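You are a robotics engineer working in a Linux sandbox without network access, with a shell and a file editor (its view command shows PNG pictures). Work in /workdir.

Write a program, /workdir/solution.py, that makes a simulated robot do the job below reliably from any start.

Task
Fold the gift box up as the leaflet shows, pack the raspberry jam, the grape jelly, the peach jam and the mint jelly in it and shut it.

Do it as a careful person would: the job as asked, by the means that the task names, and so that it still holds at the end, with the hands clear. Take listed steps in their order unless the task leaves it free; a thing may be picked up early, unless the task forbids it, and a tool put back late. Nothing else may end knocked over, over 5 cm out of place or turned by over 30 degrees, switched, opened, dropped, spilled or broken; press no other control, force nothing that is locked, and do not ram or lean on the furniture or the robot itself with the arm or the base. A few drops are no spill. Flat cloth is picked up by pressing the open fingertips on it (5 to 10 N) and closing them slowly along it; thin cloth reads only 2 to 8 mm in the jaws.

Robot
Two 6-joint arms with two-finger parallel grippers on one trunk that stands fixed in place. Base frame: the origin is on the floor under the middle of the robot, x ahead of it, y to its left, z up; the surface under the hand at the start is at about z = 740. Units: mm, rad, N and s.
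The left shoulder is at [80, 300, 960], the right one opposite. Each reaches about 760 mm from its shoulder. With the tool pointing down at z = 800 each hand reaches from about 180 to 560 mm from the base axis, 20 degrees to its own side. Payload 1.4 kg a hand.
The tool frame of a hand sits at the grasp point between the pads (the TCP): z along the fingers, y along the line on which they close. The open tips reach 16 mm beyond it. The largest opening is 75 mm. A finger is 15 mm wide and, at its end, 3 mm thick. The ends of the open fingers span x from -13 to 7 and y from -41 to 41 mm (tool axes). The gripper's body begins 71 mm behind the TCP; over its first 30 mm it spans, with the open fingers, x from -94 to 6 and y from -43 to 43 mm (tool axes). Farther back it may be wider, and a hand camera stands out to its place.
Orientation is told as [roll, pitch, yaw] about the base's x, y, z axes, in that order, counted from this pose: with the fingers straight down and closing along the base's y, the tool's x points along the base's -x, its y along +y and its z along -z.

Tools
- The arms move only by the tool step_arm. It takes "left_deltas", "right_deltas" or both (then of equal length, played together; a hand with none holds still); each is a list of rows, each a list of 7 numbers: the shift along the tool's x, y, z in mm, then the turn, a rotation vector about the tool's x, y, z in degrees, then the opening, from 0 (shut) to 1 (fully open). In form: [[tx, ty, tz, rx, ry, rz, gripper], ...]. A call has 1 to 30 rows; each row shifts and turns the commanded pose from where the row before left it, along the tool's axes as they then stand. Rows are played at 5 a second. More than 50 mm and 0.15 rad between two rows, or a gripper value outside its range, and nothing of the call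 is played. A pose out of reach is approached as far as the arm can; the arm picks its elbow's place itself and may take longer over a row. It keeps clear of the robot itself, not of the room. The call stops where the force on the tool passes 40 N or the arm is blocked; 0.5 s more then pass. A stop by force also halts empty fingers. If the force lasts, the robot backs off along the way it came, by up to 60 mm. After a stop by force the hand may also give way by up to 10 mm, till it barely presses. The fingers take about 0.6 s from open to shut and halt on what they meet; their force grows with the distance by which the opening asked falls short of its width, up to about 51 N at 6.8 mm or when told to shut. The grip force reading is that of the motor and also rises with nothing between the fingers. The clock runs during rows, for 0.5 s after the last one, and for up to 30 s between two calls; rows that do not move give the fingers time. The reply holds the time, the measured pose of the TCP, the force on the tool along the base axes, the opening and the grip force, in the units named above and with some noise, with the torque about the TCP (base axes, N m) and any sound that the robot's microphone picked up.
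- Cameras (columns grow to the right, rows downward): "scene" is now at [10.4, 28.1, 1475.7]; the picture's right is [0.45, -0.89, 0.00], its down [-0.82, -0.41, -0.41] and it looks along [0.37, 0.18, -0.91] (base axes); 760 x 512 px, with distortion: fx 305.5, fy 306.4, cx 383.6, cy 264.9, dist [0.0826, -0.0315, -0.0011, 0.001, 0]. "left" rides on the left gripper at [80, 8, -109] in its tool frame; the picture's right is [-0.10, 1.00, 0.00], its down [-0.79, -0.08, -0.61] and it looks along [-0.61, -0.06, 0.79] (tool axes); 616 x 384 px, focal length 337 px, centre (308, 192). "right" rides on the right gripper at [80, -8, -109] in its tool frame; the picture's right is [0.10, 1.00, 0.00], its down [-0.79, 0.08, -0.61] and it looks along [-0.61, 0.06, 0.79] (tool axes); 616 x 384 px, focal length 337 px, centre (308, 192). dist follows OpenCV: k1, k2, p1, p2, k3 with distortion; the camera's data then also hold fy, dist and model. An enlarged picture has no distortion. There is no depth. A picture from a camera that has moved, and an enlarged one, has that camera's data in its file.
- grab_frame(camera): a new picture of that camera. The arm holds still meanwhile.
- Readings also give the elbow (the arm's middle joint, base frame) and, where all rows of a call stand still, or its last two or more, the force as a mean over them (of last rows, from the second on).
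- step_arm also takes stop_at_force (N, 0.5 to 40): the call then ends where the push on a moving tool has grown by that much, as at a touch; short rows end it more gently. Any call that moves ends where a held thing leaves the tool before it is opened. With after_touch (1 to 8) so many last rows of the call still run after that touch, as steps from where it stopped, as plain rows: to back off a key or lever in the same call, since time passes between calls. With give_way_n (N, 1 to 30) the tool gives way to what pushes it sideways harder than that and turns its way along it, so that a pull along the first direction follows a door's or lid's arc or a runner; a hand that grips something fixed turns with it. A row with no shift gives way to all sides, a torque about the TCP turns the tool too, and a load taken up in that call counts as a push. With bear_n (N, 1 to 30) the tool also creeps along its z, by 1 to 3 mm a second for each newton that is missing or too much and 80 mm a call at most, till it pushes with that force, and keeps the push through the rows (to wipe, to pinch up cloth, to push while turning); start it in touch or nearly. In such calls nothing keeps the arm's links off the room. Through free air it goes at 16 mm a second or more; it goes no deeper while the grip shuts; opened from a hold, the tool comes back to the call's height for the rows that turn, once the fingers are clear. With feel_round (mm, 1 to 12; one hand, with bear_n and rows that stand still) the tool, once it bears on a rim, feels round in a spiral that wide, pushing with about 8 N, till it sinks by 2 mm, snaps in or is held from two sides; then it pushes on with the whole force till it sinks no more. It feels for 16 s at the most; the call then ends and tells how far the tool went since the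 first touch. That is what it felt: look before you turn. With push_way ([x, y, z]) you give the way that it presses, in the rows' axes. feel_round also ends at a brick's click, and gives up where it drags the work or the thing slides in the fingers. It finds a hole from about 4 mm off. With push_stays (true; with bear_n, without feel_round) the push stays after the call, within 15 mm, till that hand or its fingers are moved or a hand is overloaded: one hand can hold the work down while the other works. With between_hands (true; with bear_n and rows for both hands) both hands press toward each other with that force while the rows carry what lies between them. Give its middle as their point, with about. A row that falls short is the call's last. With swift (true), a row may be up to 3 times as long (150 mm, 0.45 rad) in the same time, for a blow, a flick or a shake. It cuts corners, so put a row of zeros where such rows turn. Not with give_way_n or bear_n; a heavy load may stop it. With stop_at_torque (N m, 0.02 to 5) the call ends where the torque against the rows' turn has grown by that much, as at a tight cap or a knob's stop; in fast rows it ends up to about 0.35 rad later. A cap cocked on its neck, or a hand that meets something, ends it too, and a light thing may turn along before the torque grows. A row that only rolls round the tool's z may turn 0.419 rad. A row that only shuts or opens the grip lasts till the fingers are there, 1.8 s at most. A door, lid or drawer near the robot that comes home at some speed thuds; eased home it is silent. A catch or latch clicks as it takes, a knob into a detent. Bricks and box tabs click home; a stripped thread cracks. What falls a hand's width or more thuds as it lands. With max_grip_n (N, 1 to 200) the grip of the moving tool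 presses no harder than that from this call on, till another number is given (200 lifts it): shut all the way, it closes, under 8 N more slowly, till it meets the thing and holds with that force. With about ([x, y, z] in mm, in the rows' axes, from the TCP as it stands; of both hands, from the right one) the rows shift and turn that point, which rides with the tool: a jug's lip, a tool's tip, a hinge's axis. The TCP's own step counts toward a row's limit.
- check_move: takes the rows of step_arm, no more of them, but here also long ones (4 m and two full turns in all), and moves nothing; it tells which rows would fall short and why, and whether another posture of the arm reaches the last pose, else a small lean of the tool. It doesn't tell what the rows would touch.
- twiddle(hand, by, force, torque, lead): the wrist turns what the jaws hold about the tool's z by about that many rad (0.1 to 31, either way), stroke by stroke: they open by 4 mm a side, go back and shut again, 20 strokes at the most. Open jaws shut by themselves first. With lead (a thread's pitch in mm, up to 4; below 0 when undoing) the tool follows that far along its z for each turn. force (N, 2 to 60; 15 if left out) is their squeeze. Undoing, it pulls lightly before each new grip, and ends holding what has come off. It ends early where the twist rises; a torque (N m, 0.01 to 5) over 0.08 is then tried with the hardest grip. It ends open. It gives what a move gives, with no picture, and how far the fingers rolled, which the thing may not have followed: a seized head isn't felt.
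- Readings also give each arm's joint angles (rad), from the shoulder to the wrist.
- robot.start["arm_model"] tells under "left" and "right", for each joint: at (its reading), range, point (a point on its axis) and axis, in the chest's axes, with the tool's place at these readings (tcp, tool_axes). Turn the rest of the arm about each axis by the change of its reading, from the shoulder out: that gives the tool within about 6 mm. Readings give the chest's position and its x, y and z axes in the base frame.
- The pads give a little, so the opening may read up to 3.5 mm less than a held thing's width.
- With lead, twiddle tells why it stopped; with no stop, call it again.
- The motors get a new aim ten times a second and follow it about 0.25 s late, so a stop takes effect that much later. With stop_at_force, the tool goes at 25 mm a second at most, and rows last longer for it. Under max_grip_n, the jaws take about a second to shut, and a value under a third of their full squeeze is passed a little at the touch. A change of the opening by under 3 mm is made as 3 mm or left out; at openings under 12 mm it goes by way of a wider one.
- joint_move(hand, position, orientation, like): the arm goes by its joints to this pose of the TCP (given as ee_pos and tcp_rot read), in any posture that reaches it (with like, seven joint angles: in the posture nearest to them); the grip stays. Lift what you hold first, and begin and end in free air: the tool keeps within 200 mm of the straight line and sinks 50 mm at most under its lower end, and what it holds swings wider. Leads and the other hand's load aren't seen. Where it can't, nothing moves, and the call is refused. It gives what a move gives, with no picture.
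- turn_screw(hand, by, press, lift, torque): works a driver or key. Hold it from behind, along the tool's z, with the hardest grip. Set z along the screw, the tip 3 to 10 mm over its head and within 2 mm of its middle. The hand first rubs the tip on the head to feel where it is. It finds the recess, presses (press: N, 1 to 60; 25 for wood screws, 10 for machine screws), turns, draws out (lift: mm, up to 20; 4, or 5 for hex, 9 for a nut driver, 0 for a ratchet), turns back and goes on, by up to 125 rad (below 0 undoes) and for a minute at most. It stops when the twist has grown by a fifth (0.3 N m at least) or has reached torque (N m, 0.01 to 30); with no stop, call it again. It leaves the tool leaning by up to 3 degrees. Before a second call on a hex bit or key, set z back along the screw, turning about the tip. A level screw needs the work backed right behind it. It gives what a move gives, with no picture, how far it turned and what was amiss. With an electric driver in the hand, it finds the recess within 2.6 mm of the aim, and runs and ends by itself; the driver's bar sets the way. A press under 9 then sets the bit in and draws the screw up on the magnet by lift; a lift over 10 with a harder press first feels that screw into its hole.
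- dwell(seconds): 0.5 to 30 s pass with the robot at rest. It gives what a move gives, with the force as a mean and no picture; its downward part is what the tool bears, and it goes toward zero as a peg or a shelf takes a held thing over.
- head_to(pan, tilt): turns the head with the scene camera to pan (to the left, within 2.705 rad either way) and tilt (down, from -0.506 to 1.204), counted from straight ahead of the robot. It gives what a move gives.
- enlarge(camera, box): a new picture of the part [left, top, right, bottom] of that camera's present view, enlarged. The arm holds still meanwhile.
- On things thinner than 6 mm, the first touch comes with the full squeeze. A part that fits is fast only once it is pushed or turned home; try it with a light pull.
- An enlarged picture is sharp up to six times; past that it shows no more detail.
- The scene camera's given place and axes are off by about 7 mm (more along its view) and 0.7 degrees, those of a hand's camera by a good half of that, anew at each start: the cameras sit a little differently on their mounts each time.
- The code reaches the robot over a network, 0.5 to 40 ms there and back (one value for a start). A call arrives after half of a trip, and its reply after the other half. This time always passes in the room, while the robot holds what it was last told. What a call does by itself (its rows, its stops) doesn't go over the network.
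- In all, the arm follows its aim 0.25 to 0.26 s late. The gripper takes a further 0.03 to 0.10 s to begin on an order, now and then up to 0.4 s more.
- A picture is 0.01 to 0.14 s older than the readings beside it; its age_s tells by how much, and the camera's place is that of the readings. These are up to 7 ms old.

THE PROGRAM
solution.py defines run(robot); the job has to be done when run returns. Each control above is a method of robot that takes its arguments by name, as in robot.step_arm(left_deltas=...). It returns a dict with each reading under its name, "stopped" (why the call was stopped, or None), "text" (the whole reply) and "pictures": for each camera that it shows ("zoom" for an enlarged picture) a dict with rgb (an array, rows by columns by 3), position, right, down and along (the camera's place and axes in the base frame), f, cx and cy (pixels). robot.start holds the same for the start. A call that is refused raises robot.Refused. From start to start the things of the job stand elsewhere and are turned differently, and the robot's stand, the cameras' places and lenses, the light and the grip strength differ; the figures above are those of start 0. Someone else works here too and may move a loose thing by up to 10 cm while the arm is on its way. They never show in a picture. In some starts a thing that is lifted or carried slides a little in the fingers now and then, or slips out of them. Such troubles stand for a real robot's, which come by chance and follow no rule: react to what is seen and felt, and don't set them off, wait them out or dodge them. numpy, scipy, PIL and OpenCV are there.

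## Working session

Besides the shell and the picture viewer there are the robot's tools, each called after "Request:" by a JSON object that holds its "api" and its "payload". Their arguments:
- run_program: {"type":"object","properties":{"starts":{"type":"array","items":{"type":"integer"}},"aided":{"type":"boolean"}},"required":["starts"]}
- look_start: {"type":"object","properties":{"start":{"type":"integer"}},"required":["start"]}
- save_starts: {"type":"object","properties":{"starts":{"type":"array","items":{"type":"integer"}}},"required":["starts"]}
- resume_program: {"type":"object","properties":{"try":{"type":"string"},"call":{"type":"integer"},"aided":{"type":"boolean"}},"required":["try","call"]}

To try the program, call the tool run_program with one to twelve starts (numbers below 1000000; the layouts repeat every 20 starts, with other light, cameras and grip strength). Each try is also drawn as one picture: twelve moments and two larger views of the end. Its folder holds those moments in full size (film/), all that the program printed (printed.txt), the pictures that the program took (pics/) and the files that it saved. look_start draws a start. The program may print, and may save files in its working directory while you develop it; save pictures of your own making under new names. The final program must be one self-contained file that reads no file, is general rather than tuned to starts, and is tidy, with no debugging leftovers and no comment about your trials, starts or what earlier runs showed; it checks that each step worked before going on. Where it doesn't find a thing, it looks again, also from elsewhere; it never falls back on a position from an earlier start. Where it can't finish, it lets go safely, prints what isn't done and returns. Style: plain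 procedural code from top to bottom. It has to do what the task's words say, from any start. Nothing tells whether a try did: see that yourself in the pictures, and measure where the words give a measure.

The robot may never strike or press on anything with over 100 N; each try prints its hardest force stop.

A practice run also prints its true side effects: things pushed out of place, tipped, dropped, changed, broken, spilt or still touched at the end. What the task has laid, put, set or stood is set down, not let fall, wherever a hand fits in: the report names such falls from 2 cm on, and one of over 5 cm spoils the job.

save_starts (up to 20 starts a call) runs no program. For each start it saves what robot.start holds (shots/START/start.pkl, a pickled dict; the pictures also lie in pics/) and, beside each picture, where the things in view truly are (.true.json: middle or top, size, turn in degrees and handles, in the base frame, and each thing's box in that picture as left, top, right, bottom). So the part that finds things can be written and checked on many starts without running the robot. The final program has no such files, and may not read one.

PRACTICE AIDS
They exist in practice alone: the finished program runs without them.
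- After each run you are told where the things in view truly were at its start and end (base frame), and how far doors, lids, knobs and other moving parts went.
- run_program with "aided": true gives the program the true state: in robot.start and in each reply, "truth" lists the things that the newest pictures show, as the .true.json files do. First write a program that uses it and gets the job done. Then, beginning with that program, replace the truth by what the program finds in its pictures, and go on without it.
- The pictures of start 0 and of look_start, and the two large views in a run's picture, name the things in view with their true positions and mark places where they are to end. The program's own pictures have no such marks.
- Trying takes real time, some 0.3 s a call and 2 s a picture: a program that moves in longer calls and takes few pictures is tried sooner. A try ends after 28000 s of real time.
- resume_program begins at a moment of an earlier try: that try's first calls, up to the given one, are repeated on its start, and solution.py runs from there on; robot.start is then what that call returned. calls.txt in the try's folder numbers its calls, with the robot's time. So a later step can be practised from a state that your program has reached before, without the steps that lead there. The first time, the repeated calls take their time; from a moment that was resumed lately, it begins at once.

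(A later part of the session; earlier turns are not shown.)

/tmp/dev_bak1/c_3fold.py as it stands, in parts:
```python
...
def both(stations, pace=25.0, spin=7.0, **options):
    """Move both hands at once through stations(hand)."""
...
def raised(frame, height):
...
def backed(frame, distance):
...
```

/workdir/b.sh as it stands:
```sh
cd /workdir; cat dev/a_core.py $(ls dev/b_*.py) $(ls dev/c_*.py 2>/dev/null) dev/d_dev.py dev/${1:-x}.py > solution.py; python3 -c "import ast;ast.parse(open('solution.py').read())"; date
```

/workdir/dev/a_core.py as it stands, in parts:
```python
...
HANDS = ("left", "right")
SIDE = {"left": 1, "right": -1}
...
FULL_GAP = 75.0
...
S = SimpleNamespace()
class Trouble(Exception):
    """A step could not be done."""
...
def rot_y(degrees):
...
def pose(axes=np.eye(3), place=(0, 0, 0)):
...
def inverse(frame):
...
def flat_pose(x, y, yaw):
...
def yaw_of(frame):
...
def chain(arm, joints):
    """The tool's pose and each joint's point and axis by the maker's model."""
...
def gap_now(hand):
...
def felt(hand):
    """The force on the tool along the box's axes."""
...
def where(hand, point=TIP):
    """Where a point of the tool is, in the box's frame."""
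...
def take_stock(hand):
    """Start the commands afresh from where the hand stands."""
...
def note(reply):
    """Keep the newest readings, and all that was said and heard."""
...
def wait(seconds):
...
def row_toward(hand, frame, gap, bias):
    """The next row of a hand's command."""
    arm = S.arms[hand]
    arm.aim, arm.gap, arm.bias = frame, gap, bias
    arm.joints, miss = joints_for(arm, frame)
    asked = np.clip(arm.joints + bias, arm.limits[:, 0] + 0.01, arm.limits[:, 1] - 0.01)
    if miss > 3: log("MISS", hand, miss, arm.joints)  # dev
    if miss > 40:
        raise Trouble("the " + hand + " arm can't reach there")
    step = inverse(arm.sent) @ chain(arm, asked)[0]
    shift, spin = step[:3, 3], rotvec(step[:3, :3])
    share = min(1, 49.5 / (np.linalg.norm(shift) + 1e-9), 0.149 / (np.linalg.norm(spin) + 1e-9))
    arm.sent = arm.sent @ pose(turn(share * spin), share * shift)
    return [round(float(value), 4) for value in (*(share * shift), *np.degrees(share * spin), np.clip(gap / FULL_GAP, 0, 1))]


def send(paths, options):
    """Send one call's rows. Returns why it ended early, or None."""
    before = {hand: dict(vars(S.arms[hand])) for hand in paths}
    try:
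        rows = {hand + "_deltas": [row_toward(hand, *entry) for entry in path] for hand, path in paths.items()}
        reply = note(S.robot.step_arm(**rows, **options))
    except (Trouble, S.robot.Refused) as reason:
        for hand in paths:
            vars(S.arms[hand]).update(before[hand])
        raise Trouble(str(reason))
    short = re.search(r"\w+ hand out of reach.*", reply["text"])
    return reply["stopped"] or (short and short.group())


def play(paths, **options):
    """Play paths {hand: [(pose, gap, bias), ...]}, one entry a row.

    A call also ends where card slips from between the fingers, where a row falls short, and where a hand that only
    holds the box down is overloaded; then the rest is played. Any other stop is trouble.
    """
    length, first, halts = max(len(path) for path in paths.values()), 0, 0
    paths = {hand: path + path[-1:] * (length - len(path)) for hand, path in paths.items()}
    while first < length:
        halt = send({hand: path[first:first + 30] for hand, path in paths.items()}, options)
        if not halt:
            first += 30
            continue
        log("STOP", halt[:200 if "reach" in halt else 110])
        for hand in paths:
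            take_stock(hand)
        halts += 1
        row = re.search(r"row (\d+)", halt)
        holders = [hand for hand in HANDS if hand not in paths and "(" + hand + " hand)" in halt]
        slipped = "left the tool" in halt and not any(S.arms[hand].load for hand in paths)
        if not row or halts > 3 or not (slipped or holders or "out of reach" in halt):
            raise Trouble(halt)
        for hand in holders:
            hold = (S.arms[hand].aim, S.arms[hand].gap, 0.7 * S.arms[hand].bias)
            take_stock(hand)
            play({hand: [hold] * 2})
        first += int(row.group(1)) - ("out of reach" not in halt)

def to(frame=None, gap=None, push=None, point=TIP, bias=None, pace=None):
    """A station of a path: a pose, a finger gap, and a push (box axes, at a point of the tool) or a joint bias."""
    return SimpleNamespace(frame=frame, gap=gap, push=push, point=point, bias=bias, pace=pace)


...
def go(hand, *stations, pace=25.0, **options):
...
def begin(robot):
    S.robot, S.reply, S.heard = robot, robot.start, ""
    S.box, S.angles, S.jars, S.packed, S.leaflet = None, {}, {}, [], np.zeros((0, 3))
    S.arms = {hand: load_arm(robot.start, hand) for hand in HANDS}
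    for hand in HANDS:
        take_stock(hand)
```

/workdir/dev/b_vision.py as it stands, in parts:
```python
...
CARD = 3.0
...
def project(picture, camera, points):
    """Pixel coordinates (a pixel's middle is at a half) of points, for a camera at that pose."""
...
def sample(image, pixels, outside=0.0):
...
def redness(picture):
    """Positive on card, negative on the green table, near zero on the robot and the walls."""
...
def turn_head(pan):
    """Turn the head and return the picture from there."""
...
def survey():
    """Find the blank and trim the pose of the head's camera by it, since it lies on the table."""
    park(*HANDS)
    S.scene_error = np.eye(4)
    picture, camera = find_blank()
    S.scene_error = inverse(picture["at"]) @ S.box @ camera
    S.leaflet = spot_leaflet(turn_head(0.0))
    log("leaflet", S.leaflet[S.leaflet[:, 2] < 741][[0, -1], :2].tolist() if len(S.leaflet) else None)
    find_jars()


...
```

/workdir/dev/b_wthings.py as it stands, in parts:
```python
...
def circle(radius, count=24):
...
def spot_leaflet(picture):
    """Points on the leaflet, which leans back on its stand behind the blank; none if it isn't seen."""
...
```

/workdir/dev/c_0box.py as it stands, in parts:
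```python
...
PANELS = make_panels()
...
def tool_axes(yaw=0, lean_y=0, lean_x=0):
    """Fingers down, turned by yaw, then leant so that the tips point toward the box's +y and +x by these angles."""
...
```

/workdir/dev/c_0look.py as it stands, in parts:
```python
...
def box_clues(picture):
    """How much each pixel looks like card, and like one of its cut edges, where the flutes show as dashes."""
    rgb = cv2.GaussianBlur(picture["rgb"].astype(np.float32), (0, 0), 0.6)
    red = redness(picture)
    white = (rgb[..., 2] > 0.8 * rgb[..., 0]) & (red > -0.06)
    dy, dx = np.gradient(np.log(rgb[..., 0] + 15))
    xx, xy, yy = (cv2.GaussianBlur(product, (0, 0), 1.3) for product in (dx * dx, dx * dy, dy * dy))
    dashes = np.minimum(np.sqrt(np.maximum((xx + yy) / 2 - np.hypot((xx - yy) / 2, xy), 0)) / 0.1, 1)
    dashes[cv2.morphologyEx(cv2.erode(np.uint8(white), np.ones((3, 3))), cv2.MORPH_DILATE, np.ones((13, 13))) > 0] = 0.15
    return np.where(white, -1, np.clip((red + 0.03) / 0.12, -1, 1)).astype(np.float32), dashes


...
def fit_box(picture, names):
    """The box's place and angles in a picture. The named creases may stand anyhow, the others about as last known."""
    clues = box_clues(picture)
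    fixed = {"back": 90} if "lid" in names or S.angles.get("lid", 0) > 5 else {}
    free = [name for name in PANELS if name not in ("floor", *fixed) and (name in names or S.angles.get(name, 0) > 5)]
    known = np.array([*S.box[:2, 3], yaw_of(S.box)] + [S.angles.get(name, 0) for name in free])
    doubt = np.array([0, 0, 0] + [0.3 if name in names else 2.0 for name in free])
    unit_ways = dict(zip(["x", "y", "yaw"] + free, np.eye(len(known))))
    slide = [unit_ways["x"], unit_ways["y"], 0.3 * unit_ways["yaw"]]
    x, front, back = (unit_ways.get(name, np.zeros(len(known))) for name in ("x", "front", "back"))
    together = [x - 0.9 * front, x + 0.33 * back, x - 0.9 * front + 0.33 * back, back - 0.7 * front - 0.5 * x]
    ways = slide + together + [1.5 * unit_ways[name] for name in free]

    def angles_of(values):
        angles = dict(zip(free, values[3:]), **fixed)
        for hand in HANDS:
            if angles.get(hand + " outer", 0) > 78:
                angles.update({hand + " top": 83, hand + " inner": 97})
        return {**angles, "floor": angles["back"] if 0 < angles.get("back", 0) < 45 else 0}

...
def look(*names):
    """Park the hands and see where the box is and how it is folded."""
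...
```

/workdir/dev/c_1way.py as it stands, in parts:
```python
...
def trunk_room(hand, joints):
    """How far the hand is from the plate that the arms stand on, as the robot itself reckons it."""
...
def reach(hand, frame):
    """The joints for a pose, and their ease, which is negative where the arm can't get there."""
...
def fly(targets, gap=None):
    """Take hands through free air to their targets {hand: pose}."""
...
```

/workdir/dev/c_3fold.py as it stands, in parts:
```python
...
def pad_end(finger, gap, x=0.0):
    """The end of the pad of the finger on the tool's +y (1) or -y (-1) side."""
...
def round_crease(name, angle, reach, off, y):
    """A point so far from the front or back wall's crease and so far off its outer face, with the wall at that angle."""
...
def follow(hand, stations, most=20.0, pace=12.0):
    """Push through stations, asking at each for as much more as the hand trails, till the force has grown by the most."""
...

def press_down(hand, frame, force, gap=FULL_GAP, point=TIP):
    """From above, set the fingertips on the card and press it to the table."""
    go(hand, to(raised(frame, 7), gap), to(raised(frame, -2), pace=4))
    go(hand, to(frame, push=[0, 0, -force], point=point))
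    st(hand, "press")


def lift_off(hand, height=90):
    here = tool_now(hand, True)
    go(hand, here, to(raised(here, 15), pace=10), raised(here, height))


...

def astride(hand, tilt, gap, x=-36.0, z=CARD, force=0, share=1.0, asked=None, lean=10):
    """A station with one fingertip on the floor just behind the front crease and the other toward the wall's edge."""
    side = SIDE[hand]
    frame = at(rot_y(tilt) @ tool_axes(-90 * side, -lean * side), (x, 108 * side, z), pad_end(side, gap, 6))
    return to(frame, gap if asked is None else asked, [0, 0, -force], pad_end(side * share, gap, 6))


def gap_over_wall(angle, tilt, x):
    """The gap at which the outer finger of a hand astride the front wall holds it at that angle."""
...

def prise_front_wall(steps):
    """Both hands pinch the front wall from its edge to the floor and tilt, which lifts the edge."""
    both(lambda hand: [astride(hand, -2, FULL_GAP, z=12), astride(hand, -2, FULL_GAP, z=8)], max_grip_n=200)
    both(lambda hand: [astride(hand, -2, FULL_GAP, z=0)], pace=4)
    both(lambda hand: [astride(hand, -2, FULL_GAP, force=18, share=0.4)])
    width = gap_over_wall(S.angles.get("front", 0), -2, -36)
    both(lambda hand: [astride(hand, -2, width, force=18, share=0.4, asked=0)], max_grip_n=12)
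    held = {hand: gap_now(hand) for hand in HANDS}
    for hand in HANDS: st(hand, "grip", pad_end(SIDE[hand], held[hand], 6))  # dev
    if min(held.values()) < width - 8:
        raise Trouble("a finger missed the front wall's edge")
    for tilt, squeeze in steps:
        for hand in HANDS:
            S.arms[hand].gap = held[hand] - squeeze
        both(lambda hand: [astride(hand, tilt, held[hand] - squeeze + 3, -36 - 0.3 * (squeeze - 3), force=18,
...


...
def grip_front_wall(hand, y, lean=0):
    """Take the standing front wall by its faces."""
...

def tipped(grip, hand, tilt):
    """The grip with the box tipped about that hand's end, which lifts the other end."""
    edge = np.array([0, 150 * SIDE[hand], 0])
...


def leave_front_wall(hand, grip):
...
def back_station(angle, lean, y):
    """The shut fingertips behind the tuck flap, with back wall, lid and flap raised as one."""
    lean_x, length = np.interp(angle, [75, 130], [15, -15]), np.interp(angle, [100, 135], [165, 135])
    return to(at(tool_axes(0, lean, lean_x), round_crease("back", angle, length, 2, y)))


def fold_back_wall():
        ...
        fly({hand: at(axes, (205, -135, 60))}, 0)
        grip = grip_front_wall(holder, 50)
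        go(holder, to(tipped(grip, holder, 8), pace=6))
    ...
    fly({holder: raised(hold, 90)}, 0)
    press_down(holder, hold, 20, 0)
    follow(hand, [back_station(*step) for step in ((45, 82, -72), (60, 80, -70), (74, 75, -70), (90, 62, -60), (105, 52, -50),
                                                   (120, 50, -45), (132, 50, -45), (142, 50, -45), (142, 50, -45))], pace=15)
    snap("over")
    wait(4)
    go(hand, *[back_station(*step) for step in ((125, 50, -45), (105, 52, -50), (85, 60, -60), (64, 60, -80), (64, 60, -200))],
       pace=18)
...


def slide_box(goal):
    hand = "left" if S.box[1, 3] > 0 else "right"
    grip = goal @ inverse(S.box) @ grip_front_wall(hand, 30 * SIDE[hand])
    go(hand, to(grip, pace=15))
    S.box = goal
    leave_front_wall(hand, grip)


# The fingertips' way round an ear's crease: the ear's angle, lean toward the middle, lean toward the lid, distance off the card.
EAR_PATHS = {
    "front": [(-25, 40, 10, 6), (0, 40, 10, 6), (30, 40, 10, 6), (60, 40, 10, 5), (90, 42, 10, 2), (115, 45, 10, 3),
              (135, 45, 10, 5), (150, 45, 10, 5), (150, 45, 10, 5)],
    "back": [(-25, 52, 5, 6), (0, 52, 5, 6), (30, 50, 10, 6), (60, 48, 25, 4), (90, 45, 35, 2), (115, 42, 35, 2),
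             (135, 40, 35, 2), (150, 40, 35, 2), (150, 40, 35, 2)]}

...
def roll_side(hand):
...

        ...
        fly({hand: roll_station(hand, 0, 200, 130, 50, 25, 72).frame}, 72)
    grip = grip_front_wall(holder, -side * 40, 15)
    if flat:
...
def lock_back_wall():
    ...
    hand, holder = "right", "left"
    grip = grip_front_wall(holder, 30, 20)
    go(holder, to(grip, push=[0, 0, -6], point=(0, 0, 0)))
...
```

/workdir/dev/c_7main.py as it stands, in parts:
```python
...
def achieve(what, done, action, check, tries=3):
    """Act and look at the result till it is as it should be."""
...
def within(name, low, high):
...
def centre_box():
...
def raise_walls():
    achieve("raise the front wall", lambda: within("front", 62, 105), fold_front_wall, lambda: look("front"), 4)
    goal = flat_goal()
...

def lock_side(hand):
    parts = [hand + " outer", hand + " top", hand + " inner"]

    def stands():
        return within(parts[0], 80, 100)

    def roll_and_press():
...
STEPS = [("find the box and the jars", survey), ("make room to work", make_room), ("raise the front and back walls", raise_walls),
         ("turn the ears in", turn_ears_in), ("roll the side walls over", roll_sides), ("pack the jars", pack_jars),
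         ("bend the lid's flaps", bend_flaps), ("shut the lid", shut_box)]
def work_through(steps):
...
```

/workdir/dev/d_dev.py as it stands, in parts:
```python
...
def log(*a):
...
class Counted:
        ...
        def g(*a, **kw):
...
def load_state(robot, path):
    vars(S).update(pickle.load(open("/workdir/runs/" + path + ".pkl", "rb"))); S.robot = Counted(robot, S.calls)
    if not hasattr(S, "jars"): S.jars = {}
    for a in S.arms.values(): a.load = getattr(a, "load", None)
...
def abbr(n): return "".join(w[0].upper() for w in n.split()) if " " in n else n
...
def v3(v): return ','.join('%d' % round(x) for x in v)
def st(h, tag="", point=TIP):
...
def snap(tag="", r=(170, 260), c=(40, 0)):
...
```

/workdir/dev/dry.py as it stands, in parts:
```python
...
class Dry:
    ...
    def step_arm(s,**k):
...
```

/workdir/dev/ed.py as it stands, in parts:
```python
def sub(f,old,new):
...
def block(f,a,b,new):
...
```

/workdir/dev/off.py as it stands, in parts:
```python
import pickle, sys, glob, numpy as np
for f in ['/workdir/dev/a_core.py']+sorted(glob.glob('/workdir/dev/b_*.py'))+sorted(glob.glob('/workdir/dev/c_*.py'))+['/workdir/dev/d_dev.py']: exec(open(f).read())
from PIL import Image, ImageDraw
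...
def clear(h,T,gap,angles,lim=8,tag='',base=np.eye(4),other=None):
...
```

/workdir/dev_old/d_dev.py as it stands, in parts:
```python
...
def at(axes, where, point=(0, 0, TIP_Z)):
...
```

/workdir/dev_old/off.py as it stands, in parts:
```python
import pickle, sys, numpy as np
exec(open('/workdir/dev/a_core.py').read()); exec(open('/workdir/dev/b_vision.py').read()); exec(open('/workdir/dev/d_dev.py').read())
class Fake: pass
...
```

```bash
cd /workdir; nproc; cat dev/ed.py; cat > /tmp/e.py <<'E'
exec(open('/workdir/dev/ed.py').read())
block('a_core.py','def send(paths, options):','def to(frame=None','''def send(paths, options):
    """Send one call's rows. Returns why it ended early, or None."""
    states, rows = {hand: [dict(vars(S.arms[hand]))] for hand in paths}, {hand + "_deltas": [] for hand in paths}
    try:
        for hand, path in paths.items():
            for entry in path:
                rows[hand + "_deltas"].append(row_toward(hand, *entry))
                states[hand].append(dict(vars(S.arms[hand])))
        reply = note(S.robot.step_arm(**rows, **options))
    except (Trouble, S.robot.Refused) as reason:
        for hand in paths:
            vars(S.arms[hand]).update(states[hand][0])
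        raise Trouble(str(reason))
    short = re.search(r"\\w+ hand out of reach.*?row (\\d+).*", reply["text"])
    for hand in paths:
        if reply["stopped"] or hand + " hand out of reach" in reply["text"]:
            take_stock(hand)
        elif short:
            vars(S.arms[hand]).update(states[hand][int(short.group(1))])
    return reply["stopped"] or (short and short.group())


def play(paths, **options):
    """Play paths {hand: [(pose, gap, bias), ...]}, one entry a row.

    A call also ends where card slips from between the fingers, where a row falls short, and where a hand that only
    holds the box down is overloaded; then the rest is played. Any other stop is trouble.
    """
    length, first, halts = max(len(path) for path in paths.values()), 0, 0
    paths = {hand: path + path[-1:] * (length - len(path)) for hand, path in paths.items()}
    while first < length:
        halt = send({hand: path[first:first + 30] for hand, path in paths.items()}, options)
        if not halt:
            first += 30
            continue
        log("STOP", halt[:200 if "reach" in halt else 110])
        halts += 1
        row = re.search(r"row (\\d+)", halt)
        holders = [hand for hand in HANDS if hand not in paths and "(" + hand + " hand)" in halt]
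        slipped = "left the tool" in halt and not any(S.arms[hand].load for hand in paths)
        if not row or halts > 3 or not (slipped or holders or "out of reach" in halt):
            raise Trouble(halt)
        for hand in holders:
            hold = (S.arms[hand].aim, S.arms[hand].gap, 0.7 * S.arms[hand].bias)
            take_stock(hand)
            play({hand: [hold] * 2})
        first += int(row.group(1)) - ("out of reach" not in halt)


''')
sub('a_core.py','''    step = inverse(arm.sent) @ chain(arm, asked)[0]
''','''    step = inverse(arm.sent) @ pose(place=[np.clip(4 - trunk_room(hand, asked), 0, 14), 0, 0]) @ chain(arm, asked)[0]
''')
sub('a_core.py','''    """The next row of a hand's command."""''','''    """The next row of a hand's command, which keeps just clear of the trunk."""''')
sub('a_core.py','''S.box, S.angles, S.jars, S.packed, S.leaflet = None, {}, {}, [], np.zeros((0, 3))''','''S.box, S.angles, S.locked, S.jars, S.packed = None, {}, {}, {}, []
    S.leaflet = S.drawings = np.zeros((0, 3))''')
sub('b_vision.py','''    S.leaflet = spot_leaflet(turn_head(0.0))
''','''    picture = turn_head(0.0)
    S.leaflet = spot_leaflet(picture)
    S.drawings = S.leaflet[sample(redness(picture), project(picture, picture["at"], S.leaflet)) > 0.12]
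''')
sub('c_0look.py','''    """How much each pixel looks like card, and like one of its cut edges, where the flutes show as dashes."""''','''    """How much each pixel looks like card, and like one of its cut edges, where the flutes show as dashes.

    The card that is drawn on the leaflet doesn't count.
    """''')
sub('c_0look.py','''    return np.where(white, -1, np.clip((red + 0.03) / 0.12, -1, 1)).astype(np.float32), dashes
''','''    most = np.ones(red.shape, np.float32)
    for u, v in np.clip(project(picture, picture["at"], S.drawings), -1e4, 1e4):
        cv2.circle(most, (int(u), int(v)), int(picture["f"] / 50), 0, -1)
    return np.where(white, -1, np.clip((red + 0.03) / 0.12, -1, most)).astype(np.float32), dashes
''')
sub('c_0look.py','''    fixed = {"back": 90} if "lid" in names or S.angles.get("lid", 0) > 5 else {}
    free = [name for name in PANELS if name not in ("floor", *fixed) and (name in names or S.angles.get(name, 0) > 5)]
''','''    free = [name for name in PANELS if name not in ("floor", *S.locked)
            and (name in names or S.angles.get(name, 0) > 5 or name == "lid" and "back" in S.locked)]
''')
sub('c_0look.py','angles = dict(zip(free, values[3:]), **fixed)','angles = dict(zip(free, values[3:]), **S.locked)')
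sub('c_0look.py','''    ways = slide + together + [1.5 * unit_ways[name] for name in free]''','''    ways = slide + ([] if "back" in S.locked else together) + [1.5 * unit_ways[name] for name in free]''')
sub('c_7main.py','''        lock_side(hand)
    centre_box()
    achieve("set the back wall upright", lambda: within("back", 85, 95), lock_back_wall, lambda: look("back"))
''','''        lock_side(hand)
    S.locked = dict.fromkeys(["front"] + [hand + part for hand in HANDS for part in (" front ear", " outer")], 90)
    centre_box()
    achieve("set the back wall upright", lambda: within("back", 85, 95), lock_back_wall, lambda: look("back"))
    S.locked.update(dict.fromkeys(["back", "left back ear", "right back ear"], 90))
''')
E
python3 /tmp/e.py
cat > dev/lookall.py <<'E'
"""refit every saved look of some runs, in sequence; prints those that are off"""
import sys, os
os.environ['OMP_NUM_THREADS']='1'
exec(open('/workdir/dev/looktest.py').read().split("if __name__")[0])
from multiprocessing import Pool
cv2.setNumThreads(1)
def one(run):
    vars(S).update(pickle.load(open(run+'/cal.pkl','rb')))
    S.drawings=S.leaflet[sample(redness(S.wide), project(S.wide, S.wide["at"], S.leaflet)) > 0.12]
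    calls={l.split()[2]:int(l.split()[4]) for l in open(run+'/log.txt') if 'SAVED' in l}
    last=lambda k:max([v for n,v in calls.items() if n.startswith(k)],default=1e9)
    out=[]; A={}; pg={}; errs=[]
    for f in sorted(glob.glob(run+'/look_*.pkl')):
        n=int(f[-8:-4]); d=pickle.load(open(f,'rb')); S.box,g=d['guess']; S.locked={}
        if n>last('lock_the_left'): S.locked=dict.fromkeys(["front"] + [hand + part for hand in HANDS for part in (" front ear", " outer")], 90)
        if S.locked and (n>last('set_the_back') or 'set_the_back_wall_upright0' not in calls): S.locked.update(dict.fromkeys(["back", "left back ear", "right back ear"], 90))
        if not ALL and not S.locked: continue
        S.angles={**A,**{k:v for k,v in g.items() if pg.get(k)!=v or k in d['names']}}; pg=d['angles']; t=time.time()
        box,A=fit_box(d['picture'],d['names']); e=inverse(d['box'])@box; errs.append([e[0,3],e[1,3],yaw_of(e)])
        out.append((f[-20:-4]+' %.1fs '%(time.time()-t),errs[-1],' '.join('%s=%.0f%s'%(abbr(k),v,'(%.0f)'%d['seen'][k] if k in d['seen'] else '') for k,v in A.items() if k in d['names'] or k in('lid','tuck') and v>4 or k in d['seen'] and abs(d['seen'][k]-v)>10),
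                   max([abs(d['seen'][k]-v) for k,v in A.items() if k in d['seen'] and 'top' not in k and 'inner' not in k],default=0)))
    med=np.median(errs,axis=0) if errs else 0
    return ['%s n=%d drawings %d'%(run,len(out),len(S.drawings))]+[a+v3(np.array(e)-med)+' '+s for a,e,s,w in out if 'tuck' in s or np.abs(np.array(e)-med).max()>3 or w>10]
ALL=sys.argv[1]=='all'
with Pool(int(os.cpu_count())) as p:
    for r in p.map(one,sys.argv[2:]): print('\n'.join(r))
E
time python3 dev/lookall.py late runs/055_start{23,26,27,29,34,35,37}
```

```text
2
def sub(f,old,new):
    f='/workdir/dev/'+f; s=open(f).read(); assert old in s,(f,old[:60]); open(f,'w').write(s.replace(old,new))
def block(f,a,b,new):
    f='/workdir/dev/'+f; s=open(f).read(); i=s.index(a); j=s.index(b,i) if b else len(s); open(f,'w').write(s[:i]+new+s[j:])
runs/055_start23 n=10 drawings 92
tart23/look_0568 1.6s 1,0,1 tuck=74 LT=83(93) LI=97(86) RT=83(94)
tart23/look_0594 2.1s -1,0,0 lid=41 tuck=51 LT=83(93) LI=97(86) RT=83(94) RI=97(85)
tart23/look_0596 1.5s -2,-11,0 lid=126(91) tuck=98(88) LT=83(93) LI=97(86)
runs/055_start26 n=11 drawings 90
tart26/look_0510 1.7s 1,1,0 tuck=58 LT=83(94)
tart26/look_0536 2.1s 0,0,0 lid=90 tuck=90 LT=83(94) LI=97(86)
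tart26/look_0538 1.5s -1,-6,0 lid=126(91) tuck=100(88) LT=83(94) LI=97(86)
runs/055_start27 n=15 drawings 90
tart27/look_0552 1.7s 1,0,0 tuck=75
tart27/look_0570 1.7s 0,0,0 tuck=59
tart27/look_0588 1.5s 0,0,0 tuck=60
tart27/look_0589 1.7s 0,0,0 tuck=60
tart27/look_0601 0.5s 0,0,0 tuck=60
tart27/look_0612 0.5s 0,0,0 tuck=60
tart27/look_0623 0.6s 0,0,0 tuck=60
runs/055_start29 n=10 drawings 89
tart29/look_0578 1.8s 0,-1,0 tuck=72 LI=97(87) RT=83(94)
tart29/look_0604 2.0s -1,0,0 lid=82 tuck=90 LI=97(87) RT=83(94) RI=97(85)
tart29/look_0606 1.5s -1,-11,1 lid=126(91) tuck=101(88) LI=97(87)
runs/055_start34 n=13 drawings 105
tart34/look_0546 1.7s 0,-1,0 tuck=75 LT=83(93) LI=97(86) RT=83(93) RI=97(86)
tart34/look_0564 2.1s 0,0,0 tuck=79 LT=83(93) LI=97(86) RI=97(86)
tart34/look_0565 1.8s 0,0,0 tuck=80 LT=83(93) LI=97(86) RI=97(86)
tart34/look_0576 0.5s 0,0,0 tuck=80 LT=83(93) LI=97(86) RI=97(86)
tart34/look_0587 0.6s 0,0,0 tuck=79 LT=83(93) LI=97(86) RI=97(86)
tart34/look_0598 0.5s 0,0,0 tuck=79 LT=83(93) LI=97(86) RI=97(86)
runs/055_start35 n=10 drawings 94
tart35/look_0523 2.0s 1,0,1 tuck=72
tart35/look_0550 2.3s -1,0,1 lid=42 tuck=46
tart35/look_0553 1.4s 0,-6,0 lid=90(91) tuck=90(88)
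runs/055_start37 n=10 drawings 179
tart37/look_0494 1.7s 0,0,0 tuck=72 RT=83(94)
tart37/look_0521 2.2s -1,0,0 lid=90 tuck=90 RT=83(94) RI=97(85)
tart37/look_0523 1.6s 1,-11,1 lid=128(91) tuck=98(88)
real	0m46.037s
user	1m21.286s
sys	0m0.522s
```

```bash
cd /workdir; cat > /tmp/e.py <<'E'
exec(open('/workdir/dev/ed.py').read())
block('c_3fold.py','def press_down(','def lift_off(','''def press_down(hand, frame, force, gap=FULL_GAP):
    """From above, set the fingertips on the card and press it to the table, making up for what the force falls short."""
    go(hand, to(raised(frame, 7), gap), to(raised(frame, -2), pace=4), to(frame, push=[0, 0, -0.7 * force]))
    st(hand, "touch")
    go(hand, to(frame, push=[0, 0, np.clip(felt(hand)[2], 0.3 * force, force) - 1.7 * force]))
    st(hand, "press")


''')
sub('c_3fold.py','share=1.0, asked=None, lean=10):','share=1.0, asked=None, lean=14):')
sub('c_3fold.py','(x, 108 * side, z)','(x, 110 * side, z)')
block('c_3fold.py','def prise_front_wall(steps):','def tipped(','''def prise_front_wall():
    """Both hands pinch the front wall from its edge to the floor and tilt, which lifts the edge."""
    both(lambda hand: [astride(hand, -2, FULL_GAP, z=12), astride(hand, -2, FULL_GAP, z=8)], max_grip_n=200)
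    both(lambda hand: [astride(hand, -2, FULL_GAP, z=0)], pace=4)
    both(lambda hand: [astride(hand, -2, FULL_GAP, force=18, share=0.4)])
    width = gap_over_wall(S.angles.get("front", 0), -2, -36)
    both(lambda hand: [astride(hand, -2, width, force=18, share=0.4, asked=0)], max_grip_n=12)
    held = {hand: gap_now(hand) for hand in HANDS}
    for hand in HANDS: st(hand, "grip", pad_end(SIDE[hand], held[hand], 6))  # dev
    if min(held.values()) < width - 10:
        raise Trouble("a finger missed the front wall's edge")
    for tilt, squeeze in ((8, 3.2), (16, 3.2), (28, 6.3), (PRISE_TILT, 6.3)):
        for hand in HANDS:
            S.arms[hand].gap = held[hand] - squeeze
        both(lambda hand: [astride(hand, tilt, held[hand] - squeeze + 3, -36 - 0.3 * (squeeze - 3), force=18,
                                   asked=held[hand] - squeeze)], 12, 4, max_grip_n=200)
        st("left", "tilt %d" % tilt, pad_end(1, gap_now("left"), 6))


def leave_edge(hand):
    return [astride(hand, PRISE_TILT, 65, -38, force=8, asked=FULL_GAP), astride(hand, PRISE_TILT, FULL_GAP, z=8)]


def wall_station(hand, angle, tilt, force=14):
    """A hand astride the front wall holds it at that angle."""
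    return astride(hand, tilt, gap_over_wall(angle, tilt, -31), -31, force=force, lean=14 + 0.36 * tilt)


def overbend_front_wall():
    """Turn the wall well past upright, since it springs back; as far as the arms go and the hands don't jam."""
    steps = []
    for step in ((85, 8), (100, 16), (115, 28), (128, 38), (138, 46)):
        if steps and min(reach(hand, wall_station(hand, *step).frame)[1] for hand in HANDS) < 0.03:
            break
        steps.append(step)
        both(lambda hand: [wall_station(hand, *step)], 12, 4)
        for hand in HANDS: st(hand, "over", pad_end(SIDE[hand], gap_now(hand), 6))  # dev
        if len(steps) > 3 and max(np.linalg.norm(felt(hand)[:2]) for hand in HANDS) > 12:
            break
    wait(4)
    both(lambda hand: [wall_station(hand, *step, 4) for step in steps[-2:0:-1] + [(70, 0)]]
         + [astride(hand, 0, 45, -28, 10), astride(hand, 0, 45, -28, 90)], 20, 5)


def fold_front_wall():
    """Prise the front wall up. Once it starts from high enough, take it astride hand over hand and fold it."""
    angle = S.angles.get("front", 0)
    fly({hand: astride(hand, -2, FULL_GAP, z=60).frame for hand in HANDS}, FULL_GAP)
    snap("astride", (60, 60), (-60, 0))
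    if angle < 52:
        prise_front_wall()
    if angle < 17:
        wait(2)
        both(lambda hand: leave_edge(hand) + [astride(hand, 15, FULL_GAP, z=70)])
        S.angles["front"] = angle + 18
        return
    for hand, end, tilt in (("right", 68, 15), ("left", 75, 0)):
        if angle < 52:
            go(hand, *leave_edge(hand))
        go(hand, astride(hand, 0, FULL_GAP, z=8), astride(hand, 0, FULL_GAP, -31, force=14))
        go(hand, *[wall_station(hand, end * share, tilt * (2 * share - 1)) for share in (0.5, 0.75, 1)], max_grip_n=200)
        st(hand, "deep", pad_end(SIDE[hand], gap_now(hand), 6))
    overbend_front_wall()
    S.angles["front"] = 77


def front_grip(hand, y, lean=0, tilt=0):
    """The pose that holds the standing front wall by its faces, the fingers along it but for the tilt."""
    angle = S.angles["front"]
    axes = rot_y(angle - 90 + tilt) @ tool_axes(-90 * SIDE[hand], -lean * SIDE[hand])
    return at(axes, round_crease("front", angle, 30, -CARD / 2, y), (0, 0, 0))


def take_hold(hand, grip):
    fly({hand: backed(grip, 75)}, 30)
    go(hand, to(grip, pace=15), to(gap=0), max_grip_n=200)
    st(hand, "grip")
    return grip


''')
sub('c_3fold.py','''def astride(hand, tilt''','''PRISE_TILT = 38


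def astride(hand, tilt''')
sub('c_3fold.py','grip = grip_front_wall(holder, 50)','grip = take_hold(holder, front_grip(holder, 50))')
sub('c_3fold.py','grip = grip_front_wall(holder, -side * 40, 15)','grip = take_hold(holder, front_grip(holder, -side * 40, 15))')
sub('c_3fold.py','grip = grip_front_wall(holder, 30, 20)','grip = take_hold(holder, front_grip(holder, 30, 20))')
block('c_3fold.py','def slide_box(goal):',"# The fingertips' way round an ear",'''def slide_box(goal):
    """Slide the box by its front wall: near the middle and with straight fingers, if a hand can get there."""
    move = goal @ inverse(S.box)
    grips = [(hand, front_grip(hand, y * SIDE[hand], 0, tilt))
             for tilt in (0, 15, 30) for y in (30, 85) for hand in (HANDS if S.box[1, 3] > 0 else HANDS[::-1])]
    hand, grip = max(grips, key=lambda pair: min(0.06, *(reach(pair[0], frame)[1]
                                                         for frame in (backed(pair[1], 75), pair[1], move @ pair[1]))))
    take_hold(hand, grip)
    go(hand, to(move @ grip, pace=15))
    S.box = goal
    leave_front_wall(hand, move @ grip)


''')
sub('c_3fold.py','''    press_down(holder, hold, 20, 0)
    follow(hand, [back_station(*step) for step in ((45, 82, -72), (60, 80, -70), (74, 75, -70), (90, 62, -60), (105, 52, -50),
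                                                   (120, 50, -45), (132, 50, -45), (142, 50, -45), (142, 50, -45))], pace=15)''','''    press_down(holder, hold, 26, 0)
    follow(hand, [back_station(*step) for step in ((45, 82, -65), (60, 78, -35), (74, 72, -10), (90, 62, 15), (105, 52, 25),
                                                   (120, 50, 25), (132, 50, 25), (142, 50, 25), (142, 50, 25))], pace=15)''')
sub('c_3fold.py','''((125, 50, -45), (105, 52, -50), (85, 60, -60), (64, 60, -80), (64, 60, -200))''','''((125, 50, 25), (105, 52, 25), (85, 60, 15), (64, 60, -10), (64, 60, -200))''')
sub('c_7main.py','fold_front_wall, lambda: look("front"), 4)','fold_front_wall, lambda: look("front"), 7)')
sub('d_dev.py','''    if not hasattr(S, "jars"): S.jars = {}''','''    if not hasattr(S, "locked"): S.locked = {}; S.drawings = S.leaflet[sample(redness(S.wide), project(S.wide, S.wide["at"], S.leaflet)) > 0.12]''')
E
python3 /tmp/e.py; cat > /tmp/t.py <<'E'
exec(open('/workdir/dev/off.py').read())
for s in (21,34):
  vars(S).update(pickle.load(open('/workdir/runs/055_start%d/cal.pkl'%s,'rb')))
  hold = at(tool_axes(0, -15), (10, 238, CARD))
  for step in ((45, 82, -65), (60, 78, -35), (74, 72, -10), (90, 62, 15), (105, 52, 25),(120, 50, 25), (132, 50, 25), (142, 50, 25)):
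    clear('right',back_station(*step).frame,0,{'front':77,'back':step[0]-6,'lid':7},12,str(step),other=('left',hold,0))
  for step in ((85, 60, 15), (64, 60, -10), (64, 60, -80)):
    clear('right',back_station(*step).frame,0,{'front':77,'back':80},12,str(step),other=('left',hold,0))
E
python3 /tmp/t.py
```

```text
(45, 82, -65) r j4 0.44 q2 1.89 w [ 423. -253.  902.] | f+/tuck -1@z12, f-/lid 8@z-34, f-/tuck -1@z12, f-/RW 11@z-36, body/RW -1, hands 286
(60, 78, -35) r j4 0.55 q2 2.03 w [ 394. -225.  947.] | f+/tuck -1@z-20, f-/lid 12@z-52, f-/tuck -1@z-16, body/lid 6, body/tuck 9, body/RW 1, hands 256
(74, 72, -10) r j4 0.68 q2 2.14 w [ 364. -200.  989.] | f+/tuck -1@z12, f-/tuck -1@z-56, body/lid 4, body/tuck -1, hands 235
(90, 62, 15) r j4 0.74 q2 2.04 w [ 360. -162. 1042.] | f+/tuck -1@z10, f-/tuck -1@z10, body/tuck -1, hands 213
(105, 52, 25) r j4 0.80 q2 1.92 w [ 361. -127. 1069.] | f+/tuck -1@z-22, f-/tuck -1@z-22, body/tuck -1, hands 202
(120, 50, 25) r j4 0.75 q2 1.91 w [ 363. -112. 1048.] | f+/lid 1@z16, f+/tuck -1@z2, f-/lid 0@z16, f-/tuck -1@z2, body/tuck 12, hands 196
(132, 50, 25) r j4 0.69 q2 1.90 w [ 366. -103. 1020.] | f+/lid -1@z14, f+/tuck -1@z10, f-/lid -1@z8, f-/tuck -1@z6, hands 195
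(142, 50, 25) r j4 0.70 q2 1.98 w [ 350. -104. 1001.] | f+/lid -1@z12, f+/tuck 1@z10, f-/lid -1@z12, f-/tuck 2@z6, hands 198
(85, 60, 15) r j4 0.80 q2 2.00 w [ 366. -160. 1047.] | f+/tuck -1@z-40, f-/tuck -1@z-12, body/tuck -1, hands 213
(64, 60, -10) r j4 0.80 q2 1.90 w [ 401. -182. 1029.] | body/tuck 7, hands 232
(64, 60, -80) r j4 0.68 q2 1.97 w [ 402. -242. 1035.] | hands 300
(45, 82, -65) r j4 0.38 q2 1.96 w [ 410. -255.  906.] | f+/tuck -1@z12, f-/lid 8@z-34, f-/tuck -1@z12, f-/RW 11@z-36, body/RW -1, hands 286
(60, 78, -35) r j4 0.49 q2 2.11 w [ 379. -229.  951.] | f+/tuck -1@z-20, f-/lid 12@z-52, f-/tuck -1@z-16, body/lid 6, body/tuck 9, body/RW 1, hands 256
(74, 72, -10) r j4 0.62 q2 2.22 w [ 347. -206.  993.] | f+/tuck -1@z12, f-/tuck -1@z-56, body/lid 4, body/tuck -1, hands 235
(90, 62, 15) r j4 0.69 q2 2.13 w [ 342. -170. 1045.] | f+/tuck -1@z10, f-/tuck -1@z10, body/tuck -1, hands 213
(105, 52, 25) r j4 0.77 q2 2.02 w [ 341. -136. 1072.] | f+/tuck -1@z-22, f-/tuck -1@z-22, body/tuck -1, hands 202
(120, 50, 25) r j4 0.72 q2 2.01 w [ 342. -121. 1050.] | f+/lid 1@z16, f+/tuck -1@z2, f-/lid 0@z16, f-/tuck -1@z2, body/tuck 12, hands 196
(132, 50, 25) r j4 0.67 q2 2.00 w [ 346. -111. 1023.] | f+/lid -1@z14, f+/tuck -1@z10, f-/lid -1@z8, f-/tuck -1@z6, hands 195
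(142, 50, 25) r j4 0.68 q2 2.09 w [ 329. -113. 1003.] | f+/lid -1@z12, f+/tuck 1@z10, f-/lid -1@z12, f-/tuck 2@z6, hands 198
(85, 60, 15) r j4 0.75 q2 2.10 w [ 347. -167. 1050.] | f+/tuck -1@z-40, f-/tuck -1@z-12, body/tuck -1, hands 213
(64, 60, -10) r j4 0.75 q2 1.99 w [ 384. -187. 1032.] | body/tuck 7, hands 232
(64, 60, -80) r j4 0.64 q2 2.02 w [ 391. -246. 1039.] | hands 300
```

```bash
cd /workdir; cat > /tmp/e.py <<'E'
exec(open('/workdir/dev/ed.py').read())
sub('c_3fold.py','''((45, 82, -65), (60, 78, -35), (74, 72, -10), (90, 62, 15), (105, 52, 25),
                                                   (120, 50, 25), (132, 50, 25), (142, 50, 25), (142, 50, 25))''','''((45, 82, -72), (60, 80, -70), (74, 75, -66), (90, 62, -54), (105, 52, -40),
                                                   (120, 50, -25), (132, 50, -15), (142, 50, -15), (142, 50, -15))''')
sub('c_3fold.py','''((125, 50, 25), (105, 52, 25), (85, 60, 15), (64, 60, -10), (64, 60, -200))''','''((125, 50, -25), (105, 52, -45), (85, 60, -60), (64, 60, -80), (64, 60, -200))''')
sub('c_3fold.py','''    """The shut fingertips behind the tuck flap, with back wall, lid and flap raised as one."""
    lean_x, length = np.interp(angle, [75, 130], [15, -15]), np.interp(angle, [100, 135], [165, 135])''','''    """The shut fingertips behind the tuck flap, with back wall, lid and flap raised as one.

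    From 60 degrees on they rub toward the crease, which keeps the box from sliding.
    """
    lean_x, length = np.interp(angle, [75, 130], [15, -15]), np.interp(angle, [45, 60, 135], [165, 180, 135])''')
E
python3 /tmp/e.py; cat > /tmp/t.py <<'E'
exec(open('/workdir/dev/off.py').read())
for s in (21,):
  vars(S).update(pickle.load(open('/workdir/runs/055_start%d/cal.pkl'%s,'rb')))
  hold = at(tool_axes(0, -15), (10, 238, CARD))
  for step in ((45, 82, -72), (60, 80, -70), (74, 75, -66), (90, 62, -54), (105, 52, -40),(120, 50, -25), (132, 50, -15), (142, 50, -15)):
    clear('right',back_station(*step).frame,0,{'front':77,'back':step[0]-4,'lid':7},12,str(step),other=('left',hold,0))
  for step in ((85, 60, -60), (64, 60, -80), (64, 60, -200)):
    clear('right',back_station(*step).frame,0,{'front':77,'back':80},12,str(step),other=('left',hold,0))
  S.box=flat_pose(400,0,0)
  for step in ((55, 60, -80),(70, 60, -60),(78,60,-60),(88,60,-60)):
    clear('right',back_station(*step).frame,0,{'front':90,'back':max(step[0]-2,68),'lid':2},12,str(step))
E
python3 /tmp/t.py; cat > dev/x.py <<'E'
def run(robot):
    begin(Counted(robot)); work_through(STEPS[:3])
E
sh b.sh; python3 dev/dry.py 11 2>&1 | tail -12
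```

```text
(45, 82, -72) r j4 0.43 q2 1.89 w [ 423. -259.  902.] | f+/tuck -1@z-2, f-/lid 6@z-28, f-/tuck -1@z-6, f-/RW 10@z-30, body/RW 2, hands 293
(60, 80, -70) r j4 0.45 q2 2.04 w [ 399. -256.  953.] | f+/tuck -1@z16, f-/tuck -1@z16, hands 294
(74, 75, -66) r j4 0.52 q2 2.21 w [ 361. -248.  987.] | f+/tuck -1@z-16, f-/tuck -1@z-2, hands 291
(90, 62, -54) r j4 0.62 q2 2.12 w [ 361. -220. 1046.] | f+/tuck -1@z-4, f-/tuck -1@z-4, hands 279
(105, 52, -40) r j4 0.73 q2 2.02 w [ 365. -183. 1066.] | f+/lid 9@z16, f+/tuck -1@z6, f-/lid 7@z16, f-/tuck -1@z6, body/tuck 10, hands 262
(120, 50, -25) r j4 0.70 q2 1.99 w [ 368. -156. 1047.] | f+/lid 1@z16, f+/tuck -1@z16, f-/lid -1@z16, f-/tuck -1@z10, hands 244
(132, 50, -15) r j4 0.67 q2 1.97 w [ 370. -138. 1021.] | f+/lid -1@z14, f+/tuck 1@z14, f-/lid -1@z12, f-/tuck 2@z12, hands 234
(142, 50, -15) r j4 0.67 q2 2.06 w [ 353. -139. 1003.] | f+/lid -1@z16, f+/tuck 3@z16, f-/lid -1@z16, f-/tuck 4@z12, hands 237
(85, 60, -60) r j4 0.67 q2 2.09 w [ 366. -223. 1054.] | f+/tuck -1@z-4, f-/tuck -1@z-12, hands 285
(64, 60, -80) r j4 0.68 q2 1.93 w [ 408. -242. 1046.] | hands 303
(64, 60, -200) r j4 0.52 q2 1.83 w [ 424. -350. 1060.] | hands 420
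(55, 60, -80) r j4 0.62 q2 1.23 w [ 524. -241. 1034.] | 
(70, 60, -60) r j4 0.65 q2 1.50 w [ 481. -225. 1053.] | f+/tuck -1@z-14, f-/tuck -1@z14
(78, 60, -60) r j4 0.64 q2 1.59 w [ 464. -225. 1057.] | f+/tuck -1@z-22, f-/tuck -1@z-20
(88, 60, -60) r j4 0.58 q2 1.61 w [ 460. -223. 1060.] | f+/tuck -1@z-20, f-/tuck -1@z-20
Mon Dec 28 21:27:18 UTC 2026
   stand the jars aside aside p 276,-370 340,-450 True
   stand the jars aside aside g 523,241 530,320 True
   stand the jars aside aside m 447,-240 500,-450 True
   stand the jars aside aside r 389,228 500,450 True
The box is folded, packed and shut.
start 11 sim 555.1999999999997 calls 360 cpu 8
raise the front wall 0.06/82/127; raise the back wall 0.13/-6/127; turn the right ears in -0.01/28/127; turn the left ears in -0.01/79/127; lock the right side wall -0.01/76/127; lock the left side wall -0.01/167/127; bend the left wing 0.07/114/127; bend the right wing 0.07/74/127; bend the tuck flap -0.04/185/127
```

```bash
cd /workdir; cat > dev/x.py <<'E'
def run(robot):
    begin(Counted(robot)); work_through(STEPS)
E
sh b.sh; cat > r.sh <<'E'
# r.sh prefix : one-screen digest of a batch
cd /workdir; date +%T
for d in runs/$1_*; do echo "## $d t=$(tail -n 1 $d/log.txt | awk '{print $1}') $(tail -n 2 $d/printed.txt | cut -c1-140 | tr '\n' '|')"
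grep -E "===== .* [1-9]$|TROUBLE|STOP|ENDED|tight|MISS" $d/log.txt | grep -v "left the tool" | sed 's/  */ /g; s/stopped in row//; s/the force on the tool passed its limit at//; s/(the readings.*//; s/out of reach, approached as far as the arm can//; s/=====/again:/; s/MISS \([a-z]*\).*/MISS \1/' | cut -c1-${2:-110} | awk '{k=$2 $3 $4 $5} k!=p{print} {p=k}' | head -${3:-14}; done
E
```

```text
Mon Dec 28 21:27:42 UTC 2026
```

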